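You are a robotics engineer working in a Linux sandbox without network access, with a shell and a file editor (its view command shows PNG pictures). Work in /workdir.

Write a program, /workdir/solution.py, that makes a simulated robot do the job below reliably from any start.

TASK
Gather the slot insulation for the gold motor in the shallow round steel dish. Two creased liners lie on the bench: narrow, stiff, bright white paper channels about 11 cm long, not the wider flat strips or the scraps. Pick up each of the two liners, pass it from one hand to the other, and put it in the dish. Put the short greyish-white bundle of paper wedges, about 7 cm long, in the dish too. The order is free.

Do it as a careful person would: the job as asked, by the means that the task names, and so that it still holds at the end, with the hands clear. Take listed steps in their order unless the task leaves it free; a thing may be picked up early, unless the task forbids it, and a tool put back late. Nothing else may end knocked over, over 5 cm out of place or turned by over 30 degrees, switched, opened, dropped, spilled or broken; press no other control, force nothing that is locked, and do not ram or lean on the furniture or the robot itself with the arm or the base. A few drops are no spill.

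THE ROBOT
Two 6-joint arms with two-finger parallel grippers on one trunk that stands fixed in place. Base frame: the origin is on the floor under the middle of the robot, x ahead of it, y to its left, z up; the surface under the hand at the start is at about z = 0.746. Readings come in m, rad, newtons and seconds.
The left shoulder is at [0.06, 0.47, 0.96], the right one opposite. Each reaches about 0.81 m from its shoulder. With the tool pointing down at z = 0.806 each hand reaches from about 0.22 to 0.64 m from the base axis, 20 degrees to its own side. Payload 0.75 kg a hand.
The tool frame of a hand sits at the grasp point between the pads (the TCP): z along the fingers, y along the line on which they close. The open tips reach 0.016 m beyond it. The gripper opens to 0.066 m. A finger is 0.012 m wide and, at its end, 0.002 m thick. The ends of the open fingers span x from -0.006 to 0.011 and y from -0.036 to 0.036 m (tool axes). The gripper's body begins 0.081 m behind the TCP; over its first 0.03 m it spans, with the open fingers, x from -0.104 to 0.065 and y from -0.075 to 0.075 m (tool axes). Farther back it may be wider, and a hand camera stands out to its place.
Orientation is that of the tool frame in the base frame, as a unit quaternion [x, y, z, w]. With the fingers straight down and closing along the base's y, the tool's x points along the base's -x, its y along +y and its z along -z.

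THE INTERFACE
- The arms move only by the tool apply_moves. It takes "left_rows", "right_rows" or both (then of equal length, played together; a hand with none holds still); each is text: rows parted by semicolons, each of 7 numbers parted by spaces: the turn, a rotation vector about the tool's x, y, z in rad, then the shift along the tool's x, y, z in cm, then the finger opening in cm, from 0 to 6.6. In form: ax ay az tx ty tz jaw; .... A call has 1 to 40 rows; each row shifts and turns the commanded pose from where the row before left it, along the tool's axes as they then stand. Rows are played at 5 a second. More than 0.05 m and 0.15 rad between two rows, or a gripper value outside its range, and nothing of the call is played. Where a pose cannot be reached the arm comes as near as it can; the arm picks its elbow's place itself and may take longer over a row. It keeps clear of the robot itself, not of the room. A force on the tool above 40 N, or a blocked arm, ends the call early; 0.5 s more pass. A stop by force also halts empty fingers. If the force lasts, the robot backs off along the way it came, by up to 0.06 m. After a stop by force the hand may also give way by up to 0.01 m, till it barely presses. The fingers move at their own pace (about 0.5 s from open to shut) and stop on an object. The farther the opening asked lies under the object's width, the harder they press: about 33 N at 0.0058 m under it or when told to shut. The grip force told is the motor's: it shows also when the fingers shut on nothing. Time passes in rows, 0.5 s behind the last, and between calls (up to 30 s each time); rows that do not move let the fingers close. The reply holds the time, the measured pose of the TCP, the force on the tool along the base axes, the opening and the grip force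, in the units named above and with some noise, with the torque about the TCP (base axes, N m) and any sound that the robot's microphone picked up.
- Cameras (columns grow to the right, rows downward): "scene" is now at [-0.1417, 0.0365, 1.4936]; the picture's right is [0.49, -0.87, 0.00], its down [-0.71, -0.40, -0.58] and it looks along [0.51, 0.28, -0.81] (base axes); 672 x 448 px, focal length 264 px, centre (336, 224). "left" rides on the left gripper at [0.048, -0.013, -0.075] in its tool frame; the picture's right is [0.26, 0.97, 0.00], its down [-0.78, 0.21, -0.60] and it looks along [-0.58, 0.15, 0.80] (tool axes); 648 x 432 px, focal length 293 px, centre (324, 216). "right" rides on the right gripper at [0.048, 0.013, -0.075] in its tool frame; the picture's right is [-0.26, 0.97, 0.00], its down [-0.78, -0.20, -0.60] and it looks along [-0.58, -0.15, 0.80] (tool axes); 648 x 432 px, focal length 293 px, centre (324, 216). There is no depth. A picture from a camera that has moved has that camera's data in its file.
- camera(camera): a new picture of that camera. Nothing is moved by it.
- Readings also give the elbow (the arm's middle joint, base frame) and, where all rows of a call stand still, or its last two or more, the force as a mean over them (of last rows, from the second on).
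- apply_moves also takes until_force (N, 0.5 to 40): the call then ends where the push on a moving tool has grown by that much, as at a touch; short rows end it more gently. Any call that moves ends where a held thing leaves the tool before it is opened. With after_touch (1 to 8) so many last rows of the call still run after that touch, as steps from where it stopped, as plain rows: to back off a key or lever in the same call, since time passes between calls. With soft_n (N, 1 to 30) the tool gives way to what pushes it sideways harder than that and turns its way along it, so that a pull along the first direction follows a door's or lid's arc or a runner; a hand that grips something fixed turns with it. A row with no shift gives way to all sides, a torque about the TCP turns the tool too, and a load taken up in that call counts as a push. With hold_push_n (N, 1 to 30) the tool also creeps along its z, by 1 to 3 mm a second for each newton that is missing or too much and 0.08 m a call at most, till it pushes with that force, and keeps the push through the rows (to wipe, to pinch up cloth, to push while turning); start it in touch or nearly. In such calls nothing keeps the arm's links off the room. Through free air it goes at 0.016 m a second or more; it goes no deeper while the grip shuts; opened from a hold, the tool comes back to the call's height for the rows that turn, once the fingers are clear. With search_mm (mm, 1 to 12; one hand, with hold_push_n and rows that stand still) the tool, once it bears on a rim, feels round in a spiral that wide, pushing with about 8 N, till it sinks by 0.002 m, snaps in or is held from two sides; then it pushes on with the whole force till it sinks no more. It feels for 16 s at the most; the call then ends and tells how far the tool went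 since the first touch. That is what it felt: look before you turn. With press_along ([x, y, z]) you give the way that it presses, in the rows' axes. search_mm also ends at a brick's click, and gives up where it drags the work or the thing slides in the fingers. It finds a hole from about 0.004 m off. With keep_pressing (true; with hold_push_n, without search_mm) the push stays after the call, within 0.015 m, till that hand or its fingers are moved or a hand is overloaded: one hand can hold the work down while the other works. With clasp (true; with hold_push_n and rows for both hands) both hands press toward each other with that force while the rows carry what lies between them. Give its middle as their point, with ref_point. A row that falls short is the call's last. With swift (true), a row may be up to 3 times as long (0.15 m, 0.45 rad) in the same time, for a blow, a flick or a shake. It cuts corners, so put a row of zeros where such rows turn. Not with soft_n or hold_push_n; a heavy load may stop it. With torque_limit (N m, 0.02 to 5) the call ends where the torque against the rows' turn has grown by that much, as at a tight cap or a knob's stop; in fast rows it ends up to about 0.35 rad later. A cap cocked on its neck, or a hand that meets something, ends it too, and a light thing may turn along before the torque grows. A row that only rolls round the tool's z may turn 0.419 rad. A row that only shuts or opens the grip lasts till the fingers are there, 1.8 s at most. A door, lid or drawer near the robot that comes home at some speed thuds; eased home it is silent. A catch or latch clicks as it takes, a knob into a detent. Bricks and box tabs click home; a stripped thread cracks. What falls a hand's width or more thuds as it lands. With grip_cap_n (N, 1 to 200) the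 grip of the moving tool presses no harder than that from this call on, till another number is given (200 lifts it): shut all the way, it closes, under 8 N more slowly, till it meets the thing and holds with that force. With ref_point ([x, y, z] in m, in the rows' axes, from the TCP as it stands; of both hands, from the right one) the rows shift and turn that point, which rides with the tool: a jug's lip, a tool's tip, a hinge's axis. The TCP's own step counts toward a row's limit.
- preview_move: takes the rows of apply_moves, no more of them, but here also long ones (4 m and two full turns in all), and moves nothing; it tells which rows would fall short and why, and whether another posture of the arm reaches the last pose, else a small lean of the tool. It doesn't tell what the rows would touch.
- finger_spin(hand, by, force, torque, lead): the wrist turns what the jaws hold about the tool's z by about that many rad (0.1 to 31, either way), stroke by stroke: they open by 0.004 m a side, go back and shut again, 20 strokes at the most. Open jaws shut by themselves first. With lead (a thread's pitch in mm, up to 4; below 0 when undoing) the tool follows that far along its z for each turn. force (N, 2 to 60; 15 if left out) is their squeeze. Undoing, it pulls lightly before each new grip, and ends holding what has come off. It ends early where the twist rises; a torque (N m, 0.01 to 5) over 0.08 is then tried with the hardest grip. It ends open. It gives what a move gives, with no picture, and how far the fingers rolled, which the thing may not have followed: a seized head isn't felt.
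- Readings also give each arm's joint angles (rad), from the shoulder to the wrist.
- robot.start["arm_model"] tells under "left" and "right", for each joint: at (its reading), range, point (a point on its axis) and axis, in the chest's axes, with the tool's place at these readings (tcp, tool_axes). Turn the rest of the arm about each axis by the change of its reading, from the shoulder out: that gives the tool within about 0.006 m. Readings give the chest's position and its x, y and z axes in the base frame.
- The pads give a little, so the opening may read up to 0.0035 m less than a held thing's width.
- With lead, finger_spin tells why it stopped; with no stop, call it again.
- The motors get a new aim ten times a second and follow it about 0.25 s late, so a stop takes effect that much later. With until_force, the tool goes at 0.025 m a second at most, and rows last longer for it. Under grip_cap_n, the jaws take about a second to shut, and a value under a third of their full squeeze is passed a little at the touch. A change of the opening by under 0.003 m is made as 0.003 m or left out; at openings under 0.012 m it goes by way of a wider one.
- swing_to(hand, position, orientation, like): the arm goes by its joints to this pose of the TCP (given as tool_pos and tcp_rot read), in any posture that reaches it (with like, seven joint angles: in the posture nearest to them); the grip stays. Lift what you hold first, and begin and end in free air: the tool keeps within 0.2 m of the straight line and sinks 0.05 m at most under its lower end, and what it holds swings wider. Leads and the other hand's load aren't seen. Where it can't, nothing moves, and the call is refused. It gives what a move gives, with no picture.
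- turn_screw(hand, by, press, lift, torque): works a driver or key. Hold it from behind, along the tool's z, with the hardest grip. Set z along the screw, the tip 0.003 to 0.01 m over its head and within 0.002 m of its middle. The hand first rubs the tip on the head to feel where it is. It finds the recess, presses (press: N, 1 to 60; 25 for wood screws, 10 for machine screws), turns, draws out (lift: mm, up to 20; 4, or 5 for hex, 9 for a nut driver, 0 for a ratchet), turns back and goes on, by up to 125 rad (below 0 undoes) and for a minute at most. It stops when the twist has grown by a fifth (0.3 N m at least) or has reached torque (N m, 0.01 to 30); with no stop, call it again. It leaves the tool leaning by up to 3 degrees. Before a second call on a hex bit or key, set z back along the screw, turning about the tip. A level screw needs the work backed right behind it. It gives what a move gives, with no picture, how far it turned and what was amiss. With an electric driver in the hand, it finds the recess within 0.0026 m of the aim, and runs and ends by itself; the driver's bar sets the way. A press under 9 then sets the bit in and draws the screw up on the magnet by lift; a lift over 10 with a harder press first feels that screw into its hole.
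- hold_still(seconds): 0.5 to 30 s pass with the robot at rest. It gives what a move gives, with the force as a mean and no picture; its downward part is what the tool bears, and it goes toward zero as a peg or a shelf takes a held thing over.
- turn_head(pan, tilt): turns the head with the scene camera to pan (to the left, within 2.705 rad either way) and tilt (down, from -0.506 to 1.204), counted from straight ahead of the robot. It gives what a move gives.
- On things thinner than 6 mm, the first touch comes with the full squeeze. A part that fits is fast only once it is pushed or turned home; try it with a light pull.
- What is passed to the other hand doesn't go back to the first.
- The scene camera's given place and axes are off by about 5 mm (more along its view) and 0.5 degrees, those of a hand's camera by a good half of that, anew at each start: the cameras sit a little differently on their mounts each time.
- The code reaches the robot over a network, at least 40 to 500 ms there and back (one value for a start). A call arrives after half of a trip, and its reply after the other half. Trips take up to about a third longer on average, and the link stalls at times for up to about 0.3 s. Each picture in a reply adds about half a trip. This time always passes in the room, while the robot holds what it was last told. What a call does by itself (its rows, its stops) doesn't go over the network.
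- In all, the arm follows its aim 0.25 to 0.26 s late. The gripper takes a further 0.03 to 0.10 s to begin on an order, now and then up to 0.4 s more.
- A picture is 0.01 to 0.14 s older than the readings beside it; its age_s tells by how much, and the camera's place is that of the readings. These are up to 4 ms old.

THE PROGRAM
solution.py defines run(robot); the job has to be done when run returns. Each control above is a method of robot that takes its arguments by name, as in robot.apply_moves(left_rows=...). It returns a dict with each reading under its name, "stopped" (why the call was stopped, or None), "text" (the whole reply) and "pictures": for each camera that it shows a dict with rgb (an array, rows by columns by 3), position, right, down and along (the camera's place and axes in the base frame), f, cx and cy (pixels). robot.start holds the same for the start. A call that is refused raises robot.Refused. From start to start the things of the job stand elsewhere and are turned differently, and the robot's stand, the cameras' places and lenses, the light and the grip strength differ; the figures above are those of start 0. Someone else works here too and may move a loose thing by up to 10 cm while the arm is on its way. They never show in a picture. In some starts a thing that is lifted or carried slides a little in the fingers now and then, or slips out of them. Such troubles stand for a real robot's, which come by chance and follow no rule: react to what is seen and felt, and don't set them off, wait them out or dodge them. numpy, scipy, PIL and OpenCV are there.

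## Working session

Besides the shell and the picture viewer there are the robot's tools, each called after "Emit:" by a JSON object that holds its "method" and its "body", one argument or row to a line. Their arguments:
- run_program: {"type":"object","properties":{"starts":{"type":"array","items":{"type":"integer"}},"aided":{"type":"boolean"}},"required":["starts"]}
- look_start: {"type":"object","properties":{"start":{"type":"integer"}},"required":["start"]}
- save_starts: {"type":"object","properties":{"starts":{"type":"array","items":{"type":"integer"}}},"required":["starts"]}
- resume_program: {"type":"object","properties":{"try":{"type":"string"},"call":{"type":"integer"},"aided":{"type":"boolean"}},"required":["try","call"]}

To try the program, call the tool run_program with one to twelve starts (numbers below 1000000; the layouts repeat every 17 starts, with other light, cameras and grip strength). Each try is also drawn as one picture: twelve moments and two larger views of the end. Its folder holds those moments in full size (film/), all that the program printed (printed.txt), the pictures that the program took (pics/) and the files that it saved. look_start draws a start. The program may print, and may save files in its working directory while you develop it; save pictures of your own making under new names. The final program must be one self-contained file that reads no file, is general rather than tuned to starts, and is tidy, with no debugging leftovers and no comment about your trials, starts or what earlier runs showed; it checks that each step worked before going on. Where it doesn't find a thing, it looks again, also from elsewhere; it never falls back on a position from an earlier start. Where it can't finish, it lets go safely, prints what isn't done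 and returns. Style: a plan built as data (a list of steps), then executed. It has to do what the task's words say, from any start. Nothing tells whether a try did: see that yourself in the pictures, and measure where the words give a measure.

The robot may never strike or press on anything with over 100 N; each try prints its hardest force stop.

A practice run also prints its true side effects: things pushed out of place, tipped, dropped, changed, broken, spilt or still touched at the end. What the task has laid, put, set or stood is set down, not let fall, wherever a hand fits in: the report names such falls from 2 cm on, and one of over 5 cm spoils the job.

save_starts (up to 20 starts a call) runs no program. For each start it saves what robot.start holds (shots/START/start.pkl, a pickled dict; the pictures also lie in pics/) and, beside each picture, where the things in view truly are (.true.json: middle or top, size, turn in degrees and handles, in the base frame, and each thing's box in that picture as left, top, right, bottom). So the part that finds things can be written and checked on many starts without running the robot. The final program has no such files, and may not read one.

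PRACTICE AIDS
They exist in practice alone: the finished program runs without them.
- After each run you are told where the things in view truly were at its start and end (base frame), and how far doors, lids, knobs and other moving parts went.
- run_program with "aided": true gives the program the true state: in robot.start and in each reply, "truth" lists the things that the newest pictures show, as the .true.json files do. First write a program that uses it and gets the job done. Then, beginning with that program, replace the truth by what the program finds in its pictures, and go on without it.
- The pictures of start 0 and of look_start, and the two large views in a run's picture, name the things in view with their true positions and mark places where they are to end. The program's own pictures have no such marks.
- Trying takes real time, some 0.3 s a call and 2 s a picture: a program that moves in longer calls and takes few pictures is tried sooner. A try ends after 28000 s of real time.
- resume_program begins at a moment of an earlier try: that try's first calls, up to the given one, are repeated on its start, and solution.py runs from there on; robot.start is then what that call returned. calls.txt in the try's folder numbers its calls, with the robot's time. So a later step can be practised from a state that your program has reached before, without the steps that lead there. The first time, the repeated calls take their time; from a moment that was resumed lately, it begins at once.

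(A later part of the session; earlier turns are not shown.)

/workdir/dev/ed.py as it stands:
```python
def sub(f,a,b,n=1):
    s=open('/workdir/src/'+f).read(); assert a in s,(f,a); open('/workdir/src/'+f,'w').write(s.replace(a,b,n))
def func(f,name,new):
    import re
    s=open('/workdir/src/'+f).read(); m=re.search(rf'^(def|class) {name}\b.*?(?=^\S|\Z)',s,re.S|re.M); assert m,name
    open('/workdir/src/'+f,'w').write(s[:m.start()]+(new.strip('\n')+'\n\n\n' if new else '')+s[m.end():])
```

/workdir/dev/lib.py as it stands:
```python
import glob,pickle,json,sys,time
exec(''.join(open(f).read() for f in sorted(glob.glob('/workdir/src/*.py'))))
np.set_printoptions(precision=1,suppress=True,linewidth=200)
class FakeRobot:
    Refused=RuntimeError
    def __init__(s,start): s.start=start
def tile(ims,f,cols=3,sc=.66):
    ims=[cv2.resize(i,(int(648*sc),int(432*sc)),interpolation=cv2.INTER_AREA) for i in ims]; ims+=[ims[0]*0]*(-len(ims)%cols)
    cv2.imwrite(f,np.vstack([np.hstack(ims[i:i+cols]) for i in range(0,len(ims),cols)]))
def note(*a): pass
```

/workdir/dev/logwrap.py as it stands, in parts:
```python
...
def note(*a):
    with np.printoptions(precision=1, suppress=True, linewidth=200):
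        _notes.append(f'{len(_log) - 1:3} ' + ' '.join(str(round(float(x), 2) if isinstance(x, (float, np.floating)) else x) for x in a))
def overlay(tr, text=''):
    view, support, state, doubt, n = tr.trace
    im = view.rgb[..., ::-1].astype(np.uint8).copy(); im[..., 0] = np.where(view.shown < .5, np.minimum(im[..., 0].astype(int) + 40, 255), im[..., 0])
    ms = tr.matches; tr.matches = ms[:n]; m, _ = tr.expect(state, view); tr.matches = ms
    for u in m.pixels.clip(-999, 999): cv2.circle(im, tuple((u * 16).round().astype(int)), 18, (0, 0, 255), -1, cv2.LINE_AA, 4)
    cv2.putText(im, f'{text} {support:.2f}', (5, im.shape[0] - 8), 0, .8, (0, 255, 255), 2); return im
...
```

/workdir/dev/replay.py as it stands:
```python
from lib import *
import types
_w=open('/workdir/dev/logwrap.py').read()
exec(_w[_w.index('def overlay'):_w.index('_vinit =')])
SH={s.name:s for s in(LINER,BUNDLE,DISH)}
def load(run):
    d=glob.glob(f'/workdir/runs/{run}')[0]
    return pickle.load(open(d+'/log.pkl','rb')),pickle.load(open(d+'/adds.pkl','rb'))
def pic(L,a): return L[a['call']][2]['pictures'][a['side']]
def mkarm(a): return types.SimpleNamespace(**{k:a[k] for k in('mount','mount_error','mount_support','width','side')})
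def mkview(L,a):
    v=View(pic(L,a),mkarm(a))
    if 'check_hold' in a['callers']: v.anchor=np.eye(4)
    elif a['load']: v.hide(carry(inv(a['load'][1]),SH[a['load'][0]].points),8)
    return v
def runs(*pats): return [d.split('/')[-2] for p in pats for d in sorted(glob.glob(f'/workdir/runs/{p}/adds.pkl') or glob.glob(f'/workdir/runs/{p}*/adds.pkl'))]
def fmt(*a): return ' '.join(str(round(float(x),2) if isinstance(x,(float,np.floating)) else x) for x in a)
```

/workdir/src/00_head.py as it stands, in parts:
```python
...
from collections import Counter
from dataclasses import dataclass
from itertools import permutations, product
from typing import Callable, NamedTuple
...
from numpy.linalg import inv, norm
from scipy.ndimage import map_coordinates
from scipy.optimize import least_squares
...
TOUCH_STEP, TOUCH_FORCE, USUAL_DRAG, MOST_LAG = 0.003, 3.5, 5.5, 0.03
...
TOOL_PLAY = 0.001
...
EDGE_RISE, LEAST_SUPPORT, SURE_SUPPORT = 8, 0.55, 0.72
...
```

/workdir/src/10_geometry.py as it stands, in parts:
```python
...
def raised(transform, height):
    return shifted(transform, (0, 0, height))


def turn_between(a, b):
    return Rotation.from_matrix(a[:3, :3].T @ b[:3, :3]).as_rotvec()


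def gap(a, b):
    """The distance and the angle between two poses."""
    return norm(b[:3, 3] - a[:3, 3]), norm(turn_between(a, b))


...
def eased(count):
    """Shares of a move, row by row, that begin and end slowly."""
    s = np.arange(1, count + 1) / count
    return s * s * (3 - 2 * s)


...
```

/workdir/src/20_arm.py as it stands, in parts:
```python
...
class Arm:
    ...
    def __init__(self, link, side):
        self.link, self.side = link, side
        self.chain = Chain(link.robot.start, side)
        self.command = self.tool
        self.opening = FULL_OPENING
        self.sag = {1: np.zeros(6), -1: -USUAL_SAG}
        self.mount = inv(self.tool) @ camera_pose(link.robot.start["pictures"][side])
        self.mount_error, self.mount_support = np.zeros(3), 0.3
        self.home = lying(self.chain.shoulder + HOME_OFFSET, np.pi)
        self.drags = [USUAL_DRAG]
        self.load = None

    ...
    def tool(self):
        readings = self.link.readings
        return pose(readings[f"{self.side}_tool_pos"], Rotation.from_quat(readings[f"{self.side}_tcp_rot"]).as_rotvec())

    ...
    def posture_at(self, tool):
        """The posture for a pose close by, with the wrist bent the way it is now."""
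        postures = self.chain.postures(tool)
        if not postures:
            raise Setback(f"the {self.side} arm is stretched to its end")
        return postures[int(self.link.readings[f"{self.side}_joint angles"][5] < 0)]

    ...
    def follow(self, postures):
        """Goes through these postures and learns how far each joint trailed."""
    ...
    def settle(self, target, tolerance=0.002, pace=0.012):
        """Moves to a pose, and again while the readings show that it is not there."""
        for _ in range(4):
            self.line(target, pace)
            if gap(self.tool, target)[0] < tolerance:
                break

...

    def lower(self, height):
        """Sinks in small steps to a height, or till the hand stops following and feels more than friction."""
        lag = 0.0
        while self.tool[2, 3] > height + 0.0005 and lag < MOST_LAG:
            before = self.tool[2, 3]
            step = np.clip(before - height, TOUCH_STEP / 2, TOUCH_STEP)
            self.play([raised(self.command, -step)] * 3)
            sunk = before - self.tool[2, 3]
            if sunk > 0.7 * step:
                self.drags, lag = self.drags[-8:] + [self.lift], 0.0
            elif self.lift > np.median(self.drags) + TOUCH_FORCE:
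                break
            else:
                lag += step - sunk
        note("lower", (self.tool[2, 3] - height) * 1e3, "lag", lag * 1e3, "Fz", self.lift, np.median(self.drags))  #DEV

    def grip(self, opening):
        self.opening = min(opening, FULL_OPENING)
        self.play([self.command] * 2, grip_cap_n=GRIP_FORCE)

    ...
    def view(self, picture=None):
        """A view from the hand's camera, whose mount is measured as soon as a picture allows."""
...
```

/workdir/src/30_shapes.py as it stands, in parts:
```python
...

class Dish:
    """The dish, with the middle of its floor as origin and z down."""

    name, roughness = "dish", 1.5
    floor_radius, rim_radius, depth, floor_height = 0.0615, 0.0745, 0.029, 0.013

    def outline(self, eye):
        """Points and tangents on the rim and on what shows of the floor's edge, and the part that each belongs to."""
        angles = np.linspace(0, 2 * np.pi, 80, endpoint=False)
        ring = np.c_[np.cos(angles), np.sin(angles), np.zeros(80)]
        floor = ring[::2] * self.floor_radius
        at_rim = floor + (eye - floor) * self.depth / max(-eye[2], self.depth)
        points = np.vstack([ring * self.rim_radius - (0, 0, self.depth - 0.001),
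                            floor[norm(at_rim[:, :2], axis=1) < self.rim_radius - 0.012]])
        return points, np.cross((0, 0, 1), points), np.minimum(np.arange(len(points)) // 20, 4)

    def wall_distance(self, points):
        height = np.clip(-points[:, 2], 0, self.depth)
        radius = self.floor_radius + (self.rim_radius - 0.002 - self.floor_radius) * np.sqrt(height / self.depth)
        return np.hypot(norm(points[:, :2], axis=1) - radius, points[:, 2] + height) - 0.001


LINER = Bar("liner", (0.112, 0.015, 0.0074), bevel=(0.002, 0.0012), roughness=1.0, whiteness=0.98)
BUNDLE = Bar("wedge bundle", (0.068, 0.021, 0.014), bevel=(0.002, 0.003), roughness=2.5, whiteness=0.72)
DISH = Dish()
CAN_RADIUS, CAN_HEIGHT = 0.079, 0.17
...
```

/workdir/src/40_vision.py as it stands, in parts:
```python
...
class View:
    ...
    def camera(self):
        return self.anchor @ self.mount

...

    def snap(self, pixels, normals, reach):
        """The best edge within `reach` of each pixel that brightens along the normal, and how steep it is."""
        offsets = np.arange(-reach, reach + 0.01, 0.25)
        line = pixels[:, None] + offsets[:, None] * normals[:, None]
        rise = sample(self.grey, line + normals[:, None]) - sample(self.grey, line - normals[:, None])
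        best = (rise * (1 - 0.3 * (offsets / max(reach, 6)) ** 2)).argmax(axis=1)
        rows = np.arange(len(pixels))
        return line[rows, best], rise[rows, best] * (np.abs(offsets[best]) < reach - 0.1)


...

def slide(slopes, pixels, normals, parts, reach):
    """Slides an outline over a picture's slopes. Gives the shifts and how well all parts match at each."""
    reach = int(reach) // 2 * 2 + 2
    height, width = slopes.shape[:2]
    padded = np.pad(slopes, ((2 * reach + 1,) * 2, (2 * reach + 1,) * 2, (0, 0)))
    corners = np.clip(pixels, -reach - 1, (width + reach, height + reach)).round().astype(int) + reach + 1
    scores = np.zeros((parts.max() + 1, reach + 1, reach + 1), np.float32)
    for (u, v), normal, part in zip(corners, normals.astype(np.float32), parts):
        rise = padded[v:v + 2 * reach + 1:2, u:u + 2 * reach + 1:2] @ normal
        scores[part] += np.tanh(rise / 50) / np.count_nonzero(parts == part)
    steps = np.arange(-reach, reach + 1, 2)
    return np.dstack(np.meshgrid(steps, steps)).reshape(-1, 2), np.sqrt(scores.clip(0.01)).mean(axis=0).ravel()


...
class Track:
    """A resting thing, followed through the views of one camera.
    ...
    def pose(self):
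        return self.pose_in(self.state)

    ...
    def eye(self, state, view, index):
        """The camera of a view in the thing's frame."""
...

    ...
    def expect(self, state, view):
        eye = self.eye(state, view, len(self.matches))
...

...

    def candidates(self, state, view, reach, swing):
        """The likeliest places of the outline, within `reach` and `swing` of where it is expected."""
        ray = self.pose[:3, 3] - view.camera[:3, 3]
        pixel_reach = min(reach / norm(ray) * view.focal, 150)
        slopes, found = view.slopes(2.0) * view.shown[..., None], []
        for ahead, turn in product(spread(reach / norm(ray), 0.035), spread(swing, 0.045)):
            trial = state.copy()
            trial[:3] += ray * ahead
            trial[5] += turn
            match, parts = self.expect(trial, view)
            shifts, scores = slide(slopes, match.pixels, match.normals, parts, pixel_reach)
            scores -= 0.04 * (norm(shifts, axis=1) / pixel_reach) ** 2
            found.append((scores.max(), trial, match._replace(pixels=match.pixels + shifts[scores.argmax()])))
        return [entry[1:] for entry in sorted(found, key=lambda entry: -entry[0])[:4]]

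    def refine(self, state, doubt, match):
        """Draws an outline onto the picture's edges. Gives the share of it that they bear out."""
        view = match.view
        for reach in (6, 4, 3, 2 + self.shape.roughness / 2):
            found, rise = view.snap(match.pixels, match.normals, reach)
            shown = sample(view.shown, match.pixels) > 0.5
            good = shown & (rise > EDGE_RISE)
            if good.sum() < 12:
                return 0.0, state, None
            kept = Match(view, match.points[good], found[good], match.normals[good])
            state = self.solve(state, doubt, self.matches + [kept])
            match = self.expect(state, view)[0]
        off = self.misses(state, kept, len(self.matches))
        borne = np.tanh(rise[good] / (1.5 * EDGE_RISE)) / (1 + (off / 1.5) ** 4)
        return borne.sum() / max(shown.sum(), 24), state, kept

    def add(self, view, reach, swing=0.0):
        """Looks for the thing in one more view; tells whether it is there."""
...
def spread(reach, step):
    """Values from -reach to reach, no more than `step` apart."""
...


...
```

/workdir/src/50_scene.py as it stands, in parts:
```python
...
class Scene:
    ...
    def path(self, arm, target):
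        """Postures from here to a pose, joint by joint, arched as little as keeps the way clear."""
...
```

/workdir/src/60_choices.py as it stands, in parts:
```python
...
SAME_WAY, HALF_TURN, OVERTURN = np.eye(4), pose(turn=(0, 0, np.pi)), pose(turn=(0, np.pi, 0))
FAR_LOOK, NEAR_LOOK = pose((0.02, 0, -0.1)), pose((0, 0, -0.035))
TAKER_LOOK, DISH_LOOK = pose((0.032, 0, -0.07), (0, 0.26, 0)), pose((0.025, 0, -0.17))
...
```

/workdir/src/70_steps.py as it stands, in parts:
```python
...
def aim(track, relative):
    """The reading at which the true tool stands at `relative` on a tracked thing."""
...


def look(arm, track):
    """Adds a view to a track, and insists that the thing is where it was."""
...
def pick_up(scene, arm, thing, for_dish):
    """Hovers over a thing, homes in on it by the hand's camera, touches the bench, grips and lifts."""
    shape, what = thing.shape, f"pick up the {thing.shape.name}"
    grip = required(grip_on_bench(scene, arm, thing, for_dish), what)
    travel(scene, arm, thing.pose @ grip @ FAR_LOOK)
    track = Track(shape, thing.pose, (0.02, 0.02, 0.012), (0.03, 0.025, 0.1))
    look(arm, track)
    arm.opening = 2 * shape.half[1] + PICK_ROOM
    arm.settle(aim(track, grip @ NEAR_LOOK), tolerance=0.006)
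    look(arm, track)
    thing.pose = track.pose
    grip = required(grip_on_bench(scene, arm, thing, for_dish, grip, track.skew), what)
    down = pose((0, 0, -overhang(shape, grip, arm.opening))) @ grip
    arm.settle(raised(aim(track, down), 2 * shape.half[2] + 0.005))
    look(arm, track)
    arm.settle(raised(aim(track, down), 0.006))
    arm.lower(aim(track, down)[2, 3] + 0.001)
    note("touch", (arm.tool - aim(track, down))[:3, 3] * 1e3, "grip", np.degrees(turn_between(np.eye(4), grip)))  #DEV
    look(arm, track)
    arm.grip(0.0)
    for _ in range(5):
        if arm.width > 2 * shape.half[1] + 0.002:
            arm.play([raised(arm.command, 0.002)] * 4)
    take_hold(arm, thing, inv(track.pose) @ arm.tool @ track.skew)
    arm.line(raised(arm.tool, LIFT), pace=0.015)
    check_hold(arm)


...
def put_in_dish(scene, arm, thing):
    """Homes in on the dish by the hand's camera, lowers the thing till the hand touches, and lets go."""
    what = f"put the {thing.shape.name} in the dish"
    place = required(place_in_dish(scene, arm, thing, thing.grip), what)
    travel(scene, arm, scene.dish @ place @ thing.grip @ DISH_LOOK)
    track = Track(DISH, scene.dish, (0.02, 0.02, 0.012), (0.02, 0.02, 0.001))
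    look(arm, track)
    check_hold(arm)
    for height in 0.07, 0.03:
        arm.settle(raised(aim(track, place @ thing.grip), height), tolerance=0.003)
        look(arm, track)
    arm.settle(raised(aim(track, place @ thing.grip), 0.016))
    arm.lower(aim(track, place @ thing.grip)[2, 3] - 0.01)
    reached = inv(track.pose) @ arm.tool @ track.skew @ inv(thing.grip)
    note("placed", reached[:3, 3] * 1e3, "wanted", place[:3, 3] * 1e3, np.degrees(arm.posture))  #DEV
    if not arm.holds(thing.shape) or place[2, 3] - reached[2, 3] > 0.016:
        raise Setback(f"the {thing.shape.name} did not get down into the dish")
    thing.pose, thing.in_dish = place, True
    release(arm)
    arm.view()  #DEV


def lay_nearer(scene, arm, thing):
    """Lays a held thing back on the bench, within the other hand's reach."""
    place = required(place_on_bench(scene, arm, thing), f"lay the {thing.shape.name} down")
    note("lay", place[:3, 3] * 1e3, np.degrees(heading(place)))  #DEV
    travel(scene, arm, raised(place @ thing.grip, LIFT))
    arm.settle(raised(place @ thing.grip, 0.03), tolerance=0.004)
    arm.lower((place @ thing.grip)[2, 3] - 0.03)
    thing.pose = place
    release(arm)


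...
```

View /workdir/pics/v.png

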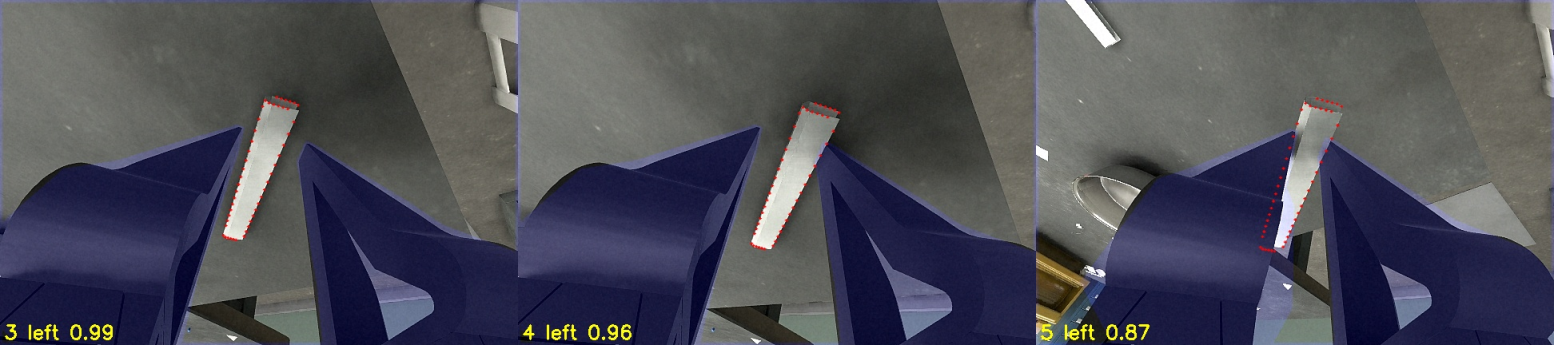

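```bash
cd /workdir && python3 - <<'E'
import sys,re; sys.path.insert(0,'dev')
from ed import *
s=open('src/20_arm.py').read()
a=s.index('    def lower(self'); b=s.index('    def grip(self')
s=s[:a]+'''    def sink(self, target, height):
        """Goes down to `height` over a pose. No joint turns away from that pose, as reversing is inexact."""
        begin = self.posture
        stop, goal = (self.posture_at(raised(target, over)) for over in (height, 0))
        stop = stop.clip(np.minimum(begin, goal), np.maximum(begin, goal))
        rows = int(gap(self.tool, raised(target, height))[0] / 0.012) + 2
        self.follow([begin + share * (stop - begin) for share in eased(rows)])

    def lower(self, target):
        """Sinks in small steps to a pose, or till the hand stops following and feels more than friction."""
        lag, free_sag = 0.0, deepcopy(self.sag)
        while (height := self.tool[2, 3] - target[2, 3]) > 0.001 and lag < MOST_LAG:
            step = min(height, TOUCH_STEP)
            self.sink(raised(target, -TOUCH_STEP), height - step + TOUCH_STEP)
            sunk = height + target[2, 3] - self.tool[2, 3]
            if sunk > 0.7 * step:
                self.drags, lag, free_sag = self.drags[-8:] + [self.lift], 0.0, deepcopy(self.sag)
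            elif self.lift > np.median(self.drags) + TOUCH_FORCE:
                break
            else:
                lag += step
        self.sag = free_sag
        note("lower", (self.tool - target)[:3, 3] * 1e3, "lag", lag * 1e3, "Fz", self.lift, np.median(self.drags))  #DEV

'''+s[b:]
open('src/20_arm.py','w').write(s)
sub('20_arm.py','[USUAL_DRAG]','[USUAL_DRAG] * 2')
sub('00_head.py','from dataclasses','from copy import deepcopy\nfrom dataclasses')
sub('70_steps.py','''    arm.settle(raised(aim(track, down), 2 * shape.half[2] + 0.005))
    look(arm, track)
    arm.settle(raised(aim(track, down), 0.006))
    arm.lower(aim(track, down)[2, 3] + 0.001)
    note("touch", (arm.tool - aim(track, down))[:3, 3] * 1e3, "grip", np.degrees(turn_between(np.eye(4), grip)))  #DEV
    look(arm, track)
''','''    arm.settle(raised(aim(track, down), 0.03), tolerance=0.006)
    arm.sink(aim(track, down), 2 * shape.half[2] + 0.006)
    look(arm, track)
    arm.lower(aim(track, down))
    look(arm, track)
    note("touch", (inv(track.pose) @ arm.tool @ track.skew - down)[:3, 3] * 1e3, "grip", np.degrees(turn_between(np.eye(4), grip)))  #DEV
''')
sub('60_choices.py','pose((0, 0, -0.035))','pose((0.004, 0, -0.045))')
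sub('70_steps.py','''    for height in 0.07, 0.03:
        arm.settle(raised(aim(track, place @ thing.grip), height), tolerance=0.003)
        look(arm, track)
    arm.settle(raised(aim(track, place @ thing.grip), 0.016))
    arm.lower(aim(track, place @ thing.grip)[2, 3] - 0.01)
''','''    arm.settle(raised(aim(track, place @ thing.grip), 0.07), tolerance=0.005)
    for height in 0.035, 0.018:
        look(arm, track)
        arm.sink(aim(track, place @ thing.grip), height)
    arm.lower(raised(aim(track, place @ thing.grip), -0.01))
''')
sub('70_steps.py','''    arm.settle(raised(place @ thing.grip, 0.03), tolerance=0.004)
    arm.lower((place @ thing.grip)[2, 3] - 0.03)
''','''    arm.sink(place @ thing.grip, 0.03)
    arm.lower(raised(place @ thing.grip, -0.03))
''')
sub('30_shapes.py','''class Dish:''','''class Face:
    """The flat back of a liner that lies overturned. Its flaring walls may be lighter or darker than it."""

    roughness = 1.0

    def __init__(self, bar, width):
        self.name, self.half = bar.name, np.array([bar.half[0], width / 2, bar.half[2]])

    def outline(self, eye):
        """Points and tangents on the two creases and the two ends, and the part that each belongs to."""
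        sides = [(x, y, -1) for y in (-1, 1) for x in np.linspace(-0.9, 0.9, 16)]
        ends = [(x, y, -1) for x in (-1, 1) for y in np.linspace(-0.6, 0.6, 8)]
        return (sides + ends) * self.half, np.repeat(np.eye(3)[:2], (32, 16), axis=0), np.arange(48) // 16


class Dish:''')
sub('30_shapes.py','DISH = Dish()','LINER_BACK = Face(LINER, width=0.012)\nDISH = Dish()')
sub('40_vision.py','''    def snap(self, pixels, normals, reach):
        """The best edge within `reach` of each pixel that brightens along the normal, and how steep it is."""
''','''    def snap(self, pixels, normals, reach, innermost=False):
        """An edge within `reach` of each pixel, and how steep it is.

        It is the one that brightens most along the normal, or the innermost of all marked ones.
        """
''')
sub('40_vision.py','''        best = (rise * (1 - 0.3 * (offsets / max(reach, 6)) ** 2)).argmax(axis=1)
''','''        merit = rise * (1 - 0.3 * (offsets / max(reach, 6)) ** 2)
        if innermost:
            rise = np.abs(rise)
            marked = rise > np.maximum(EDGE_RISE, 0.25 * rise.max(axis=1, keepdims=True))
            merit = np.where(marked & (rise == maximum_filter1d(rise, 9)) & (offsets < reach - 0.1), offsets, -np.inf)
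        best = merit.argmax(axis=1)
''')
sub('40_vision.py','view.snap(match.pixels, match.normals, reach)','view.snap(match.pixels, match.normals, reach, innermost=self.shape is LINER_BACK)')
sub('00_head.py','import map_coordinates','import map_coordinates, maximum_filter1d')
E
cat > dev/t_take.py <<'E'
from replay import *
ims=[];S=[]
for r in runs(*sys.argv[1:]):
    L,A=load(r);T={}
    for i,a in enumerate(A):
        if a['callers'][:2]!=['look','hand_over']: continue
        if a['track'] not in T:
            d=a['doubt'];t=T[a['track']]=Track(LINER_BACK,a['guess'],d[:3],d[3:6]);t.doubt[10]=float(__import__('os').environ.get('G',.03));t.o=[f'{r[4:]}#{i+1}'];t.p=None
        t=T[a['track']];ok=t.add(mkview(L,a),*a['args'][0]);ims.append(overlay(t,f'{r[9:]}#{i+1}'))
        t.o.append(fmt('|','' if ok else 'NO',t.trace[1],'' if t.p is None else (inv(t.p)@t.pose)[:3,3]*1e3));t.p=t.pose
    for t in T.values(): print(*t.o,'r',np.degrees(t.state[3:6]),'sk',np.degrees(t.state[6:9]),'sz',t.state[9:11]*100,'play',round(np.abs(t.state[11:]).max()*1e3,1) if t.matches else '');S.append(t.state[9:11]*100)
print(np.mean(S,0),np.std(S,0))
pickle.dump(ims,open('/tmp/ims.pkl','wb'))
E
G=0.08 python3 dev/t_take.py 009
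```

```text
start13#7 |  0.9  |  0.91 [ 0.4 -1.1 -0.9] |  0.91 [-0.9 -0.2  1.3] r [-4.  -0.8 -0.2] sk [ 0.6 -1.5  3. ] sz [ 0.1 -0. ] play 0.7
start13#20 |  0.94  |  0.85 [ 4.2  1.7 -1.2] |  0.84 [-2.3 -0.3  2.6] r [-2.7  2.1 -1.4] sk [-2.   1.9  2. ] sz [ 0.2 -3.2] play 0.6
start14#7 |  0.74  |  0.9 [ 0.2 -0.6 -1. ] |  0.74 [-2.7  0.7  1.3] r [ 0.5 -1.4  0.2] sk [ 0.9  0.8 -2.3] sz [-0.1  1.7] play 0.5
start14#11 |  0.79  |  0.85 [ 3.1 -0.5 -0.3] |  0.79 [-0.7  0.5  1.5] r [-1.5 -0.5  1. ] sk [-0.5  3.7 -1.3] sz [-0.1 -0.7] play 0.6
start14#15 |  0.77  |  0.88 [ 4.2 -0.3 -0.7] |  0.78 [-2.9  0.6  2.6] r [-2.   0.6  0.5] sk [ 0.8  3.3 -2.2] sz [-0.  -0.6] play 0.4
start14#32 |  0.97  |  0.97 [-1.2 -0.1  0.3] |  0.81 [ 0.2  0.3 -0.1] r [-2.8 -4.9  0.9] sk [ 2.8  3.3 -3.3] sz [ 0.  -3.1] play 0.4
start2#7 |  0.95  |  0.92 [ 2.2 -2.5 -0.5] |  0.86 [-4.2  1.4  3.2] r [-3.5  0.5 -0.8] sk [0.  0.1 3.4] sz [-0.1  3.1] play 0.3
start2#20 |  1.0  |  1.0 [-0.5 -1.2  0.2] |  0.89 [-0.3 -0.3 -0.7] r [ 0.1 -0.9 -0.4] sk [-0.4 -0.2  3.1] sz [ 0.1 -1.5] play 0.3
start3#7 |  1.0  |  0.97 [-0.1  0.1 -0.1] |  0.93 [0.5 0.1 0.2] r [ 1.6 -0.1  2.8] sk [ 0.3  1.1 -2.3] sz [ 0.2 -3.9] play 0.3
start3#25 |  0.95  |  0.95 [-2.2  1.9  3.2] |  0.9 [ 1.1 -0.3 -0.9] r [-1.3  0.1  2.4] sk [-0.4  0.5 -2.4] sz [ 0.  -0.7] play 0.2
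start7#7 |  0.99  |  0.99 [ 3.   1.4 -0.9] |  0.91 [ 0.7  0.1 -0.6] r [4.6 5.1 0.4] sk [-0.7  0.1 -2. ] sz [ 0.  -2.1] play 0.3
start7#25 |  0.99  |  0.96 [ 4.2  1.7 -2.3] |  0.9 [-0.1 -0.1  0.4] r [2.1 5.1 1. ] sk [-0.9  0.3 -1.8] sz [ 0. -2.] play 0.2
start9#7 |  0.95  |  0.93 [ 0.3  1.1 -1.3] |  0.94 [-0.2 -0.1  0.3] r [-0.5 -0.3  3.1] sk [-0.5 -0.6 -2.3] sz [ 0.3 -2.6] play 0.4
start9#20 |  0.88  |  0.92 [ 2.2 -0.5 -1.4] | NO 0.53 [0. 0. 0.] r [ 2.1 -0.9  3.2] sk [ 0.8  1.9 -2.6] sz [ 0.1 -7.8] play 0.1
[ 0.1 -1.7] [0.1 2.5]
```

```bash
cd /workdir && sed -i 's/width=0.012)/width=0.0117)/' src/30_shapes.py && python3 dev/t_take.py 009 && python3 - <<'E'
import sys; sys.path.insert(0,'dev')
from lib import *
ims=pickle.load(open('/tmp/ims.pkl','rb'));tile([ims[i] for i in (6,7,8,39,40,41)],'pics/v.png',3,.8)
E
```

```text
start13#7 |  0.91  |  0.93 [-0.3 -1.3  1.8] |  0.92 [-0.8 -0.1  1.2] r [-3.7 -0.4 -0.3] sk [ 0.7 -1.3  2.9] sz [0.  1.4] play 0.7
start13#20 |  0.94  |  0.85 [ 2.9  1.7 -0.3] |  0.84 [-0.9 -0.2  1.6] r [-2.5  2.  -1.4] sk [-2.1  1.9  2. ] sz [ 0.3 -0.6] play 0.6
start14#7 |  0.74  |  0.89 [ 0.3 -0.9  0.7] |  0.75 [0.3 0.6 0.6] r [1.1 0.9 0.4] sk [ 1.8  2.5 -2.7] sz [-0.2  1. ] play 0.7
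start14#11 |  0.79  |  0.84 [ 3.3 -0.3  0.3] |  0.82 [-0.9  0.6  1.3] r [-1.2  0.9  0.4] sk [ 0.6  3.5 -2.1] sz [-0.2  0.9] play 0.5
start14#15 |  0.77  |  0.88 [ 3.3 -0.3  0.2] |  0.81 [-1.1  0.5  1.4] r [-2.   0.9  0.5] sk [ 1.   3.5 -2.2] sz [-0.1  0.5] play 0.4
start14#32 |  0.97  |  0.97 [ 0.1 -0.1 -1.1] |  0.67 [-1.5 -0.  -0.1] r [-0.7 -6.5  1.4] sk [ 2.1  2.5 -2.6] sz [-0.3  0.5] play 0.9
start2#7 |  0.95  |  0.94 [ 0.4 -2.6  1.5] |  0.78 [ 0.8 -0.2  0.6] r [-1.2  3.1 -1. ] sk [2.1 1.  2.8] sz [-0.5  1.9] play 1.0
start2#20 |  0.94  |  0.99 [-6.5 -0.1  3.9] |  0.64 [  4.3  -4.9 -11.5] r [-0.3 -1.3  0.8] sk [ 2.9 -2.8  3.4] sz [-0.2 -3. ] play 2.0
start3#7 |  0.84  |  0.96 [-12.8   0.2   4.3] |  0.92 [-6.9  0.6  3. ] r [ 1.8 -0.4  2.9] sk [-0.   1.  -2.1] sz [ 0.2 -0.5] play 0.3
start3#25 |  0.95  |  0.96 [-2.   1.8  3.8] |  0.91 [0.2 0.  0.1] r [-1.4  0.2  2.4] sk [-0.3  0.5 -2.4] sz [-0.1  1.2] play 0.1
start7#7 |  0.99  |  0.99 [2.6 1.7 0.1] |  0.91 [ 0.1 -0.1  0.3] r [4.5 5.1 0.4] sk [-0.8  0.1 -2. ] sz [-0.   0.2] play 0.3
start7#25 |  0.99  |  0.96 [ 3.6  1.7 -0.9] |  0.9 [-0.2 -0.1  0.5] r [2.1 5.2 1. ] sk [-0.9  0.3 -1.8] sz [-0.   0.1] play 0.2
start9#7 |  0.95  |  0.93 [-0.   1.1  0.1] |  0.94 [-0.2 -0.1  0.2] r [-0.5 -0.3  3. ] sk [-0.4 -0.6 -2.4] sz [ 0.3 -0.1] play 0.4
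start9#20 |  0.67  |  0.88 [-6.2  3.7  8. ] |  0.87 [-6.8  1.   7. ] r [0.1 0.7 2.3] sk [-1.3  3.5 -2.4] sz [-0.   6.5] play 1.7
[-0.1  0.7] [0.2 2. ]
```

View /workdir/pics/v.png

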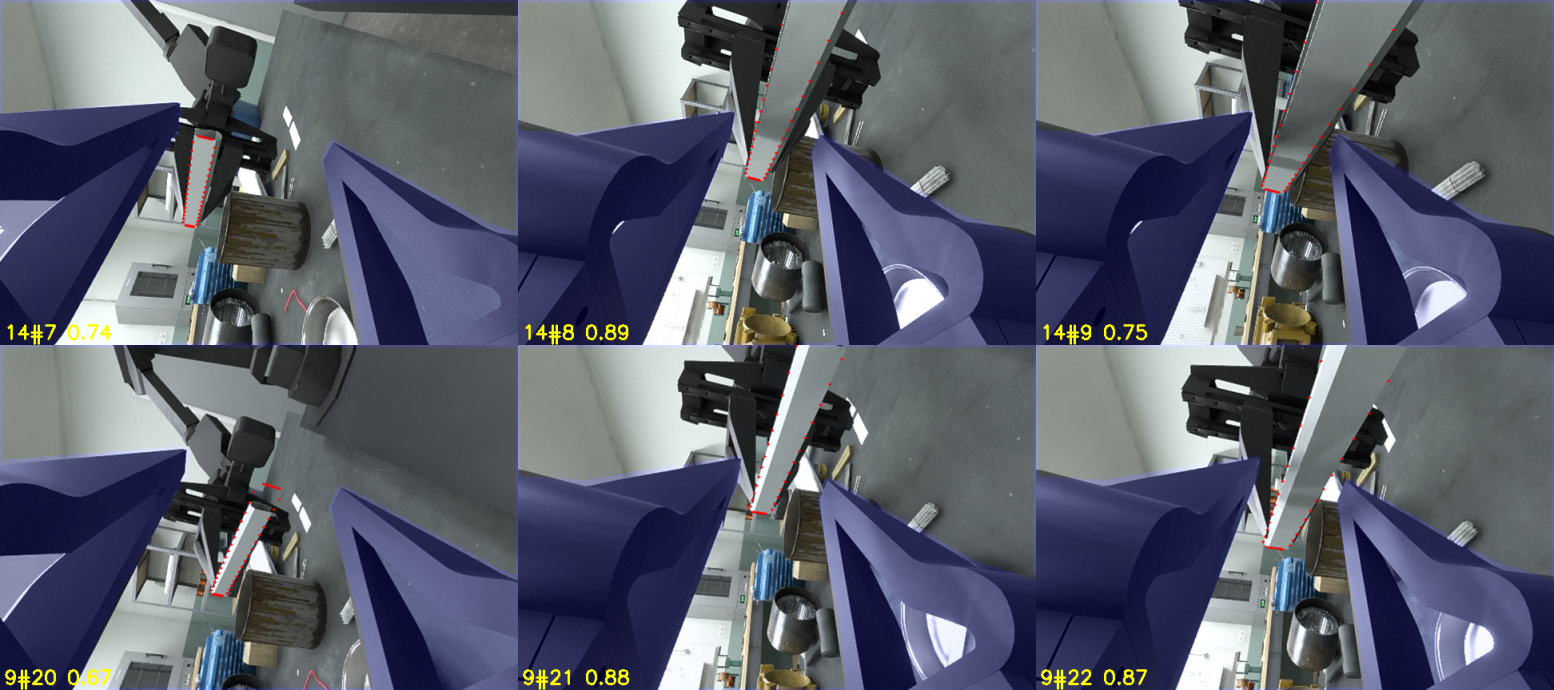

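```bash
cd /workdir && python3 - <<'E'
import sys,re; sys.path.insert(0,'dev')
from ed import *
sub('40_vision.py','def slide(slopes, pixels, normals, parts, reach):','def slide(slopes, pixels, normals, parts, reach, either_way=False):')
sub('40_vision.py','np.tanh(rise / 50)','np.tanh((np.abs(rise) if either_way else rise) / 50)')
s=open('src/40_vision.py').read()
a=s.index('    def candidates(self'); b=s.index('    def refine(self')
s=s[:a]+'''    def candidates(self, state, view, reach, swing):
        """The likeliest places of the outline, within `reach` and `swing` of where it is expected."""
        ray = self.pose[:3, 3] - view.camera[:3, 3]
        pixel_reach = min(reach / norm(ray) * view.focal, 150)
        slopes = view.slopes(2.0) * view.shown[..., None]

        def best_place(ahead, turn):
            trial = state.copy()
            trial[:3] += ray * ahead
            trial[5] += turn
            match, parts = self.expect(trial, view)
            shifts, scores = slide(slopes, match.pixels, match.normals, parts, pixel_reach, self.shape is LINER_BACK)
            scores -= 0.04 * (norm(shifts, axis=1) / pixel_reach) ** 2
            return scores.max(), trial, match._replace(pixels=match.pixels + shifts[scores.argmax()])

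        found = [max((best_place(ahead, turn) for turn in spread(swing, 0.045)), key=itemgetter(0))
                 for ahead in spread(reach / norm(ray), 0.035)]
        return [entry[1:] for entry in sorted(found, key=itemgetter(0))[-6:]] + [(state, self.expect(state, view)[0])]

'''+s[b:]
open('src/40_vision.py','w').write(s)
sub('00_head.py','from itertools import permutations, product','from itertools import product\nfrom operator import itemgetter')
E
time python3 dev/t_take.py 009
```

```text
start13#7 |  0.91  |  0.93 [-0.2 -1.3  1.8] |  0.92 [-0.9 -0.1  1.3] r [-3.8 -0.5 -0.3] sk [ 0.7 -1.4  2.9] sz [0.  1.5] play 0.7
start13#20 |  0.8  |  0.77 [ 0.1  1.7 -2.4] |  0.88 [-13.2  -0.2   2.5] r [ 0.4  2.2 -1.7] sk [-1.8  2.4  1.8] sz [ 0.3 -0.8] play 0.8
start14#7 |  0.78  |  0.77 [-7.6  7.8 -5.5] |  0.7 [-6.9  1.   4.8] r [ 3.9 -0.8 -8. ] sk [  1.8  -2.6 -11.6] sz [-0.7  4.3] play 1.1
start14#11 |  0.72  |  0.57 [-1.2  0.1  3.3] | NO 0.47 [ 0. -0. -0.] r [0.9 5.1 0.4] sk [ 0.   0.  -2.6] sz [-0.1  0. ] play 0.2
start14#15 |  0.78  | NO 0.53 [-0.  0.  0.] | NO 0.49 [-0.  0.  0.] r [0.  4.5 1.5] sk [-1.1 -1.9 -1.3] sz [-0.1 -0.3] play 0.1
start14#32 |  0.97  |  0.97 [ 0.2 -0.1 -1.1] |  0.79 [-2.1  0.6  1.7] r [-1.7 -6.   1.1] sk [ 1.7  3.2 -2.9] sz [-0.3  1.3] play 0.5
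start2#7 |  0.95  |  0.94 [ 0.4 -2.6  1.5] |  0.82 [-1.9  0.2  1.1] r [-3.2  2.2 -1.3] sk [2.  0.  2.5] sz [0.1 3.4] play 0.5
start2#20 |  1.0  |  1.0 [-0.9 -1.1  0.8] |  0.89 [-0.5 -0.3 -0.4] r [ 0.1 -0.8 -0.4] sk [-0.3 -0.2  3.1] sz [0.  0.5] play 0.3
start3#7 |  1.0  |  0.98 [0.1 0.1 0. ] |  0.96 [-0.4  0.2  0.9] r [ 1.5 -0.1  2.8] sk [ 0.3  0.7 -2.2] sz [-0.1  0.8] play 0.2
start3#25 |  0.95  |  0.96 [-2.   1.8  3.8] |  0.91 [0.2 0.  0.1] r [-1.3  0.2  2.4] sk [-0.3  0.6 -2.4] sz [-0.1  1.3] play 0.1
start7#7 |  0.99  |  0.99 [2.5 1.8 0.2] |  0.92 [ 0.3 -0.1  0.2] r [4.5 5.1 0.4] sk [-0.9  0.2 -2. ] sz [0.  0.1] play 0.3
start7#25 |  0.99  |  0.96 [ 3.6  1.7 -0.9] |  0.9 [-0.3 -0.1  0.5] r [2.2 5.2 1. ] sk [-0.9  0.3 -1.8] sz [-0.   0.1] play 0.2
start9#7 |  0.95  |  0.92 [-0.1  1.1  0.4] |  0.94 [-0.2 -0.1  0.2] r [-0.5 -0.4  3. ] sk [-0.3 -0.6 -2.4] sz [ 0.3 -0.1] play 0.4
start9#20 |  0.93  |  0.95 [-0.3 -0.1  2. ] |  0.89 [-0.8  0.5  1.1] r [ 3.9 -0.7  3.2] sk [ 0.9  2.3 -2.7] sz [ 0.1 -0.4] play 0.3
[-0.   0.8] [0.2 1.4]
real	0m26.808s
user	0m25.607s
sys	0m0.231s
```

```bash
cd /workdir && cat > /tmp/z.py <<'E'
import sys; sys.path.insert(0,'/workdir/dev')
from replay import *
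ims=[]
for r,i in (('009_start14',7),('009_start14',11),('009_start13',20),('009_start13',7)):
    L,A=load(r);a=A[i-1];d=a['doubt'];t=Track(LINER_BACK,a['guess'],d[:3],d[3:6]);v=mkview(L,a)
    state, doubt = np.r_[t.state, 0, 0, 0], np.r_[t.doubt, [TOOL_PLAY] * 3]
    for trial,m in t.candidates(state,v,.045,.2):
        s,st,_=t.refine(trial,doubt,m);print(r,i,round(s,2),trial[:3]*1e3,np.degrees(trial[5]).round(1),st[:3]*1e3,np.degrees(st[3:6]))
    t.add(v,.045,.2);ms=t.matches;t.matches=[];m,_=t.expect(t.state,v);c=((m.pixels.min(0)+m.pixels.max(0))/2).round().astype(int)-(32,75)
    im=cv2.resize(v.rgb[c[1]:c[1]+150,c[0]:c[0]+64,::-1].astype(np.uint8),None,fx=5,fy=5,interpolation=cv2.INTER_CUBIC)
    for P,col in((m.pixels,(0,0,255)),(ms[0].pixels,(0,255,0))):
        for p in P: cv2.circle(im,tuple(((p-c+.5)*5).round().astype(int)),2,col,-1)
    ims.append(im)
cv2.imwrite('/workdir/pics/v.png',np.hstack(ims))
E
python3 /tmp/z.py
```

```text
009_start14 7 0.73 [-3.4  4.5  0.3] -2.3 [11.5 16.3 19.1] [ 1.8 -3.7  1.5]
009_start14 7 0.78 [ 16.9 -22.4  -1.4] -4.6 [ 7.8 15.8 30.9] [0.5 3.5 1.6]
009_start14 7 0.68 [ 20.3 -26.9  -1.6] -6.9 [ 24.8 -10.3  34.1] [-0.4  1.6  1.5]
009_start14 7 0.66 [ 13.5 -17.9  -1.1] -6.9 [13.2 -8.7 33.3] [1.9 1.1 1.5]
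009_start14 7 0.7 [ 23.7 -31.4  -1.9] -6.9 [ 25.1 -10.7  34.2] [-0.5  1.5  1.5]
009_start14 7 0.66 [ 27.1 -35.9  -2.2] -9.2 [ 22.5 -10.7  35. ] [-2.1  3.2  1.8]
009_start14 7 0.37 [0. 0. 0.] 0.0 [-8.6 13.7  2.4] [-0.8  1.7  1.5]
009_start14 11 0.66 [ 6.7 -9.  -0.7] -9.2 [ 8.2  0.9 32.2] [2.  1.7 1.2]
009_start14 11 0.62 [ 13.5 -18.   -1.4] -9.2 [ 9.2 -1.6 32.6] [1.7 3.  1.3]
009_start14 11 0.7 [ 20.2 -26.9  -2.2] -9.2 [24.1 -9.7 33.7] [0.  3.2 1.3]
009_start14 11 0.72 [ 27.  -35.9  -2.9] -9.2 [21.5 -5.7 33.3] [-0.   3.9  1.5]
009_start14 11 0.53 [ 10.1 -13.5  -1.1] -9.2 [ 7.8  0.9 34.3] [ 1.   2.1 -3.1]
009_start14 11 0.7 [ 23.6 -31.4  -2.5] -9.2 [21.6 -5.7 33.3] [-0.1  3.5  1.4]
009_start14 11 0.41 [0. 0. 0.] 0.0 [-2.2  0.8  1.8] [0.1 0.6 1. ]
009_start13 20 0.79 [ 3.3  4.6 -0.2] -4.6 [13.8 -6.6 -5.1] [ 0.  -2.  -2.5]
009_start13 20 0.71 [13.  18.3 -1. ] 9.2 [12.   4.9 13.9] [0.7 1.9 2.2]
009_start13 20 0.8 [ -9.8 -13.8   0.7] -4.6 [  1.3 -10.6  -5.4] [ 0.5 -5.  -3.1]
009_start13 20 0.72 [19.5 27.5 -1.5] 9.2 [15.5  7.7 13.8] [0.5 2.1 2.1]
009_start13 20 0.6 [16.3 22.9 -1.2] 11.5 [ 9.1 -1.6 14.9] [1.3 4.  5.7]
009_start13 20 0.7 [22.8 32.1 -1.7] 11.5 [15.1  7.  13.8] [0.5 2.3 2.1]
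009_start13 20 0.24 [0. 0. 0.] 0.0 [-7.3 -8.6  1.5] [0.  1.1 1. ]
009_start13 7 0.87 [-10.9  19.7   0.7] -2.3 [-30.1   3.    2.8] [-0.9 -0.2 -2.4]
009_start13 7 0.91 [-8.2 14.8  0.5] -2.3 [-29.9   1.1   3. ] [-1.2  1.2 -2.4]
009_start13 7 0.9 [-13.6  24.6   0.9] -4.6 [-29.9   1.2   3. ] [-1.3  1.3 -2.4]
009_start13 7 0.91 [-16.4  29.5   1.1] -2.3 [-29.9   1.    3. ] [-1.2  1.2 -2.4]
009_start13 7 0.87 [-19.1  34.4   1.2] -2.3 [-30.1   2.8   2.8] [-0.9 -0.3 -2.5]
009_start13 7 0.89 [-21.8  39.3   1.4] -2.3 [-30.5   6.5   2.9] [-1.3 -3.6 -2.4]
009_start13 7 0.63 [0. 0. 0.] 0.0 [ 0.1 -5.5  1.1] [-0.   0.7 -2.2]
```

View /workdir/pics/v.png

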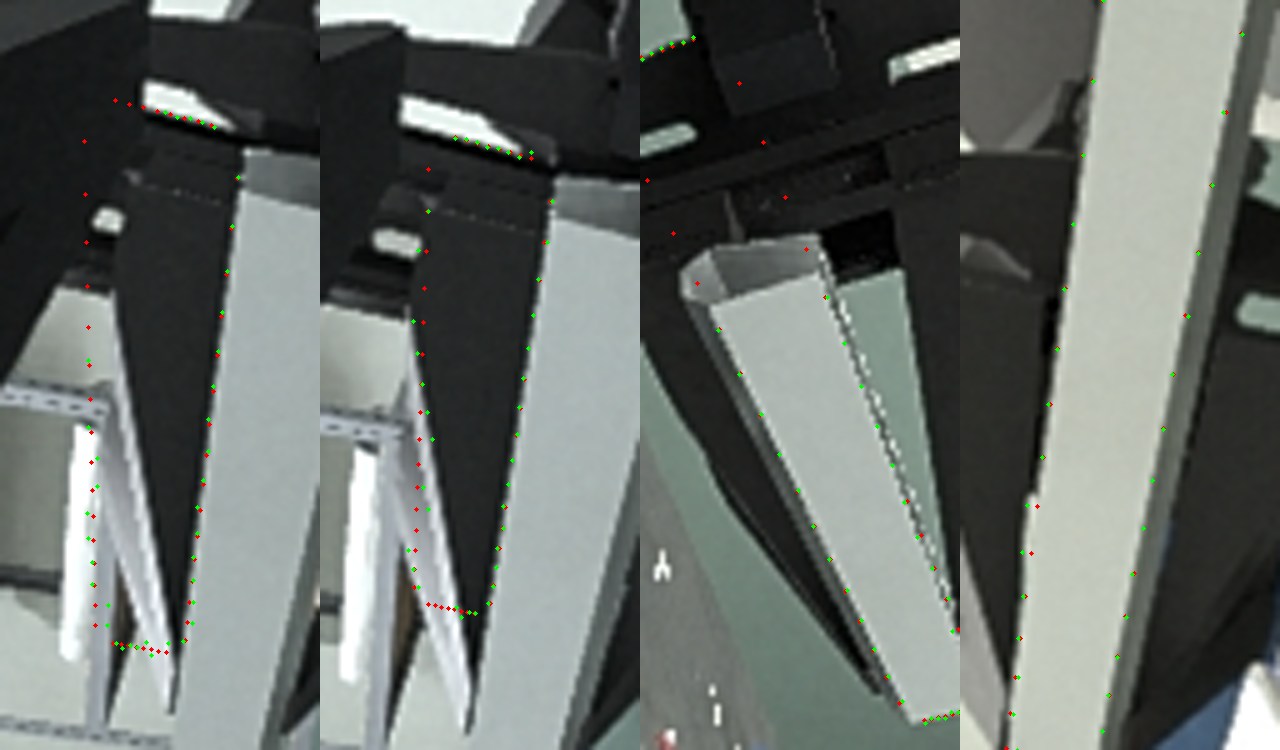

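```bash
cd /workdir && python3 - <<'E'
import sys,re; sys.path.insert(0,'dev')
from ed import *
sub('40_vision.py',', either_way=False):','):')
sub('40_vision.py','np.tanh((np.abs(rise) if either_way else rise) / 50)','np.tanh(rise / 50)')
sub('40_vision.py',', pixel_reach, self.shape is LINER_BACK)',', pixel_reach)')
sub('40_vision.py','''        return [entry[1:] for entry in sorted(found, key=itemgetter(0))[-6:]] + [(state, self.expect(state, view)[0])]
''','''        least = 0.75 * max(score for score, _, _ in found)
        return [(state, self.expect(state, view)[0])] + [(trial, match) for score, trial, match in found if score > least]
''')
E
time python3 dev/t_take.py 009
```

```text
start13#7 |  0.91  |  0.93 [-0.3 -1.3  1.8] |  0.92 [-0.8 -0.1  1.2] r [-3.8 -0.4 -0.3] sk [ 0.7 -1.3  2.8] sz [0.  1.4] play 0.7
start13#20 |  0.94  |  0.85 [ 2.9  1.7 -0.3] |  0.85 [-10.2  -0.9   4.5] r [-0.5  1.8 -1.5] sk [-2.   1.2  1.9] sz [0.  3.1] play 0.7
start14#7 |  0.75  |  0.89 [-0.  -0.9  0.9] |  0.75 [-0.1  0.7  1.1] r [1.2 0.7 0.5] sk [ 1.3  2.7 -2.5] sz [-0.2  1.4] play 0.7
start14#11 |  0.79  |  0.84 [ 3.5 -0.3  0.1] |  0.83 [-0.9  0.6  1.3] r [-1.   0.9  0.4] sk [ 0.6  3.5 -2.1] sz [-0.2  0.8] play 0.5
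start14#15 |  0.77  |  0.88 [ 3.1 -0.3  0.4] |  0.82 [-1.1  0.5  1.4] r [-2.   1.   0.5] sk [ 1.1  3.5 -2.2] sz [-0.1  0.6] play 0.4
start14#32 |  0.97  |  0.97 [ 0.2 -0.1 -1.1] |  0.8 [ 0.2  0.3 -0.2] r [-2.7 -5.   0.9] sk [ 2.8  3.3 -3.3] sz [ 0.1 -0.4] play 0.3
start2#7 |  0.95  |  0.94 [ 0.4 -2.6  1.5] |  0.83 [-3.8  1.   2.7] r [-3.1  1.3 -1.1] sk [0.9 0.1 2.9] sz [-0.   3.1] play 0.4
start2#20 |  1.0  |  1.0 [-0.8 -1.2  0.7] |  0.89 [-0.6 -0.2 -0.4] r [ 0.  -0.8 -0.4] sk [-0.3 -0.2  3.1] sz [0.  0.4] play 0.3
start3#7 |  1.0  |  0.98 [ 0.1  0.1 -0. ] |  0.96 [-0.3  0.2  0.8] r [ 1.6 -0.   2.7] sk [ 0.3  0.7 -2.3] sz [-0.1  0.6] play 0.2
start3#25 |  0.95  |  0.96 [-2.   1.8  3.8] |  0.91 [0.2 0.  0.1] r [-1.4  0.2  2.4] sk [-0.3  0.6 -2.4] sz [-0.1  1.3] play 0.1
start7#7 |  0.99  |  0.99 [2.5 1.8 0.2] |  0.92 [ 0.3 -0.1  0.2] r [4.5 5.1 0.4] sk [-0.9  0.2 -2. ] sz [0.  0.1] play 0.3
start7#25 |  0.99  |  0.96 [ 3.6  1.7 -0.9] |  0.9 [-0.3 -0.1  0.5] r [2.2 5.2 1. ] sk [-0.9  0.3 -1.8] sz [-0.   0.2] play 0.2
start9#7 |  0.95  |  0.93 [-0.   1.1  0.1] |  0.94 [-0.1 -0.1  0.2] r [-0.5 -0.3  3.1] sk [-0.4 -0.6 -2.4] sz [ 0.3 -0.2] play 0.4
start9#20 |  0.93  |  0.95 [ 0.2 -0.3  1.4] |  0.89 [-0.4  0.4  0.9] r [ 4.1 -0.6  3.1] sk [ 0.9  2.3 -2.7] sz [ 0.1 -0.7] play 0.3
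[-0.   0.8] [0.1 1.1]
real	0m37.373s
user	0m36.128s
sys	0m0.200s
```

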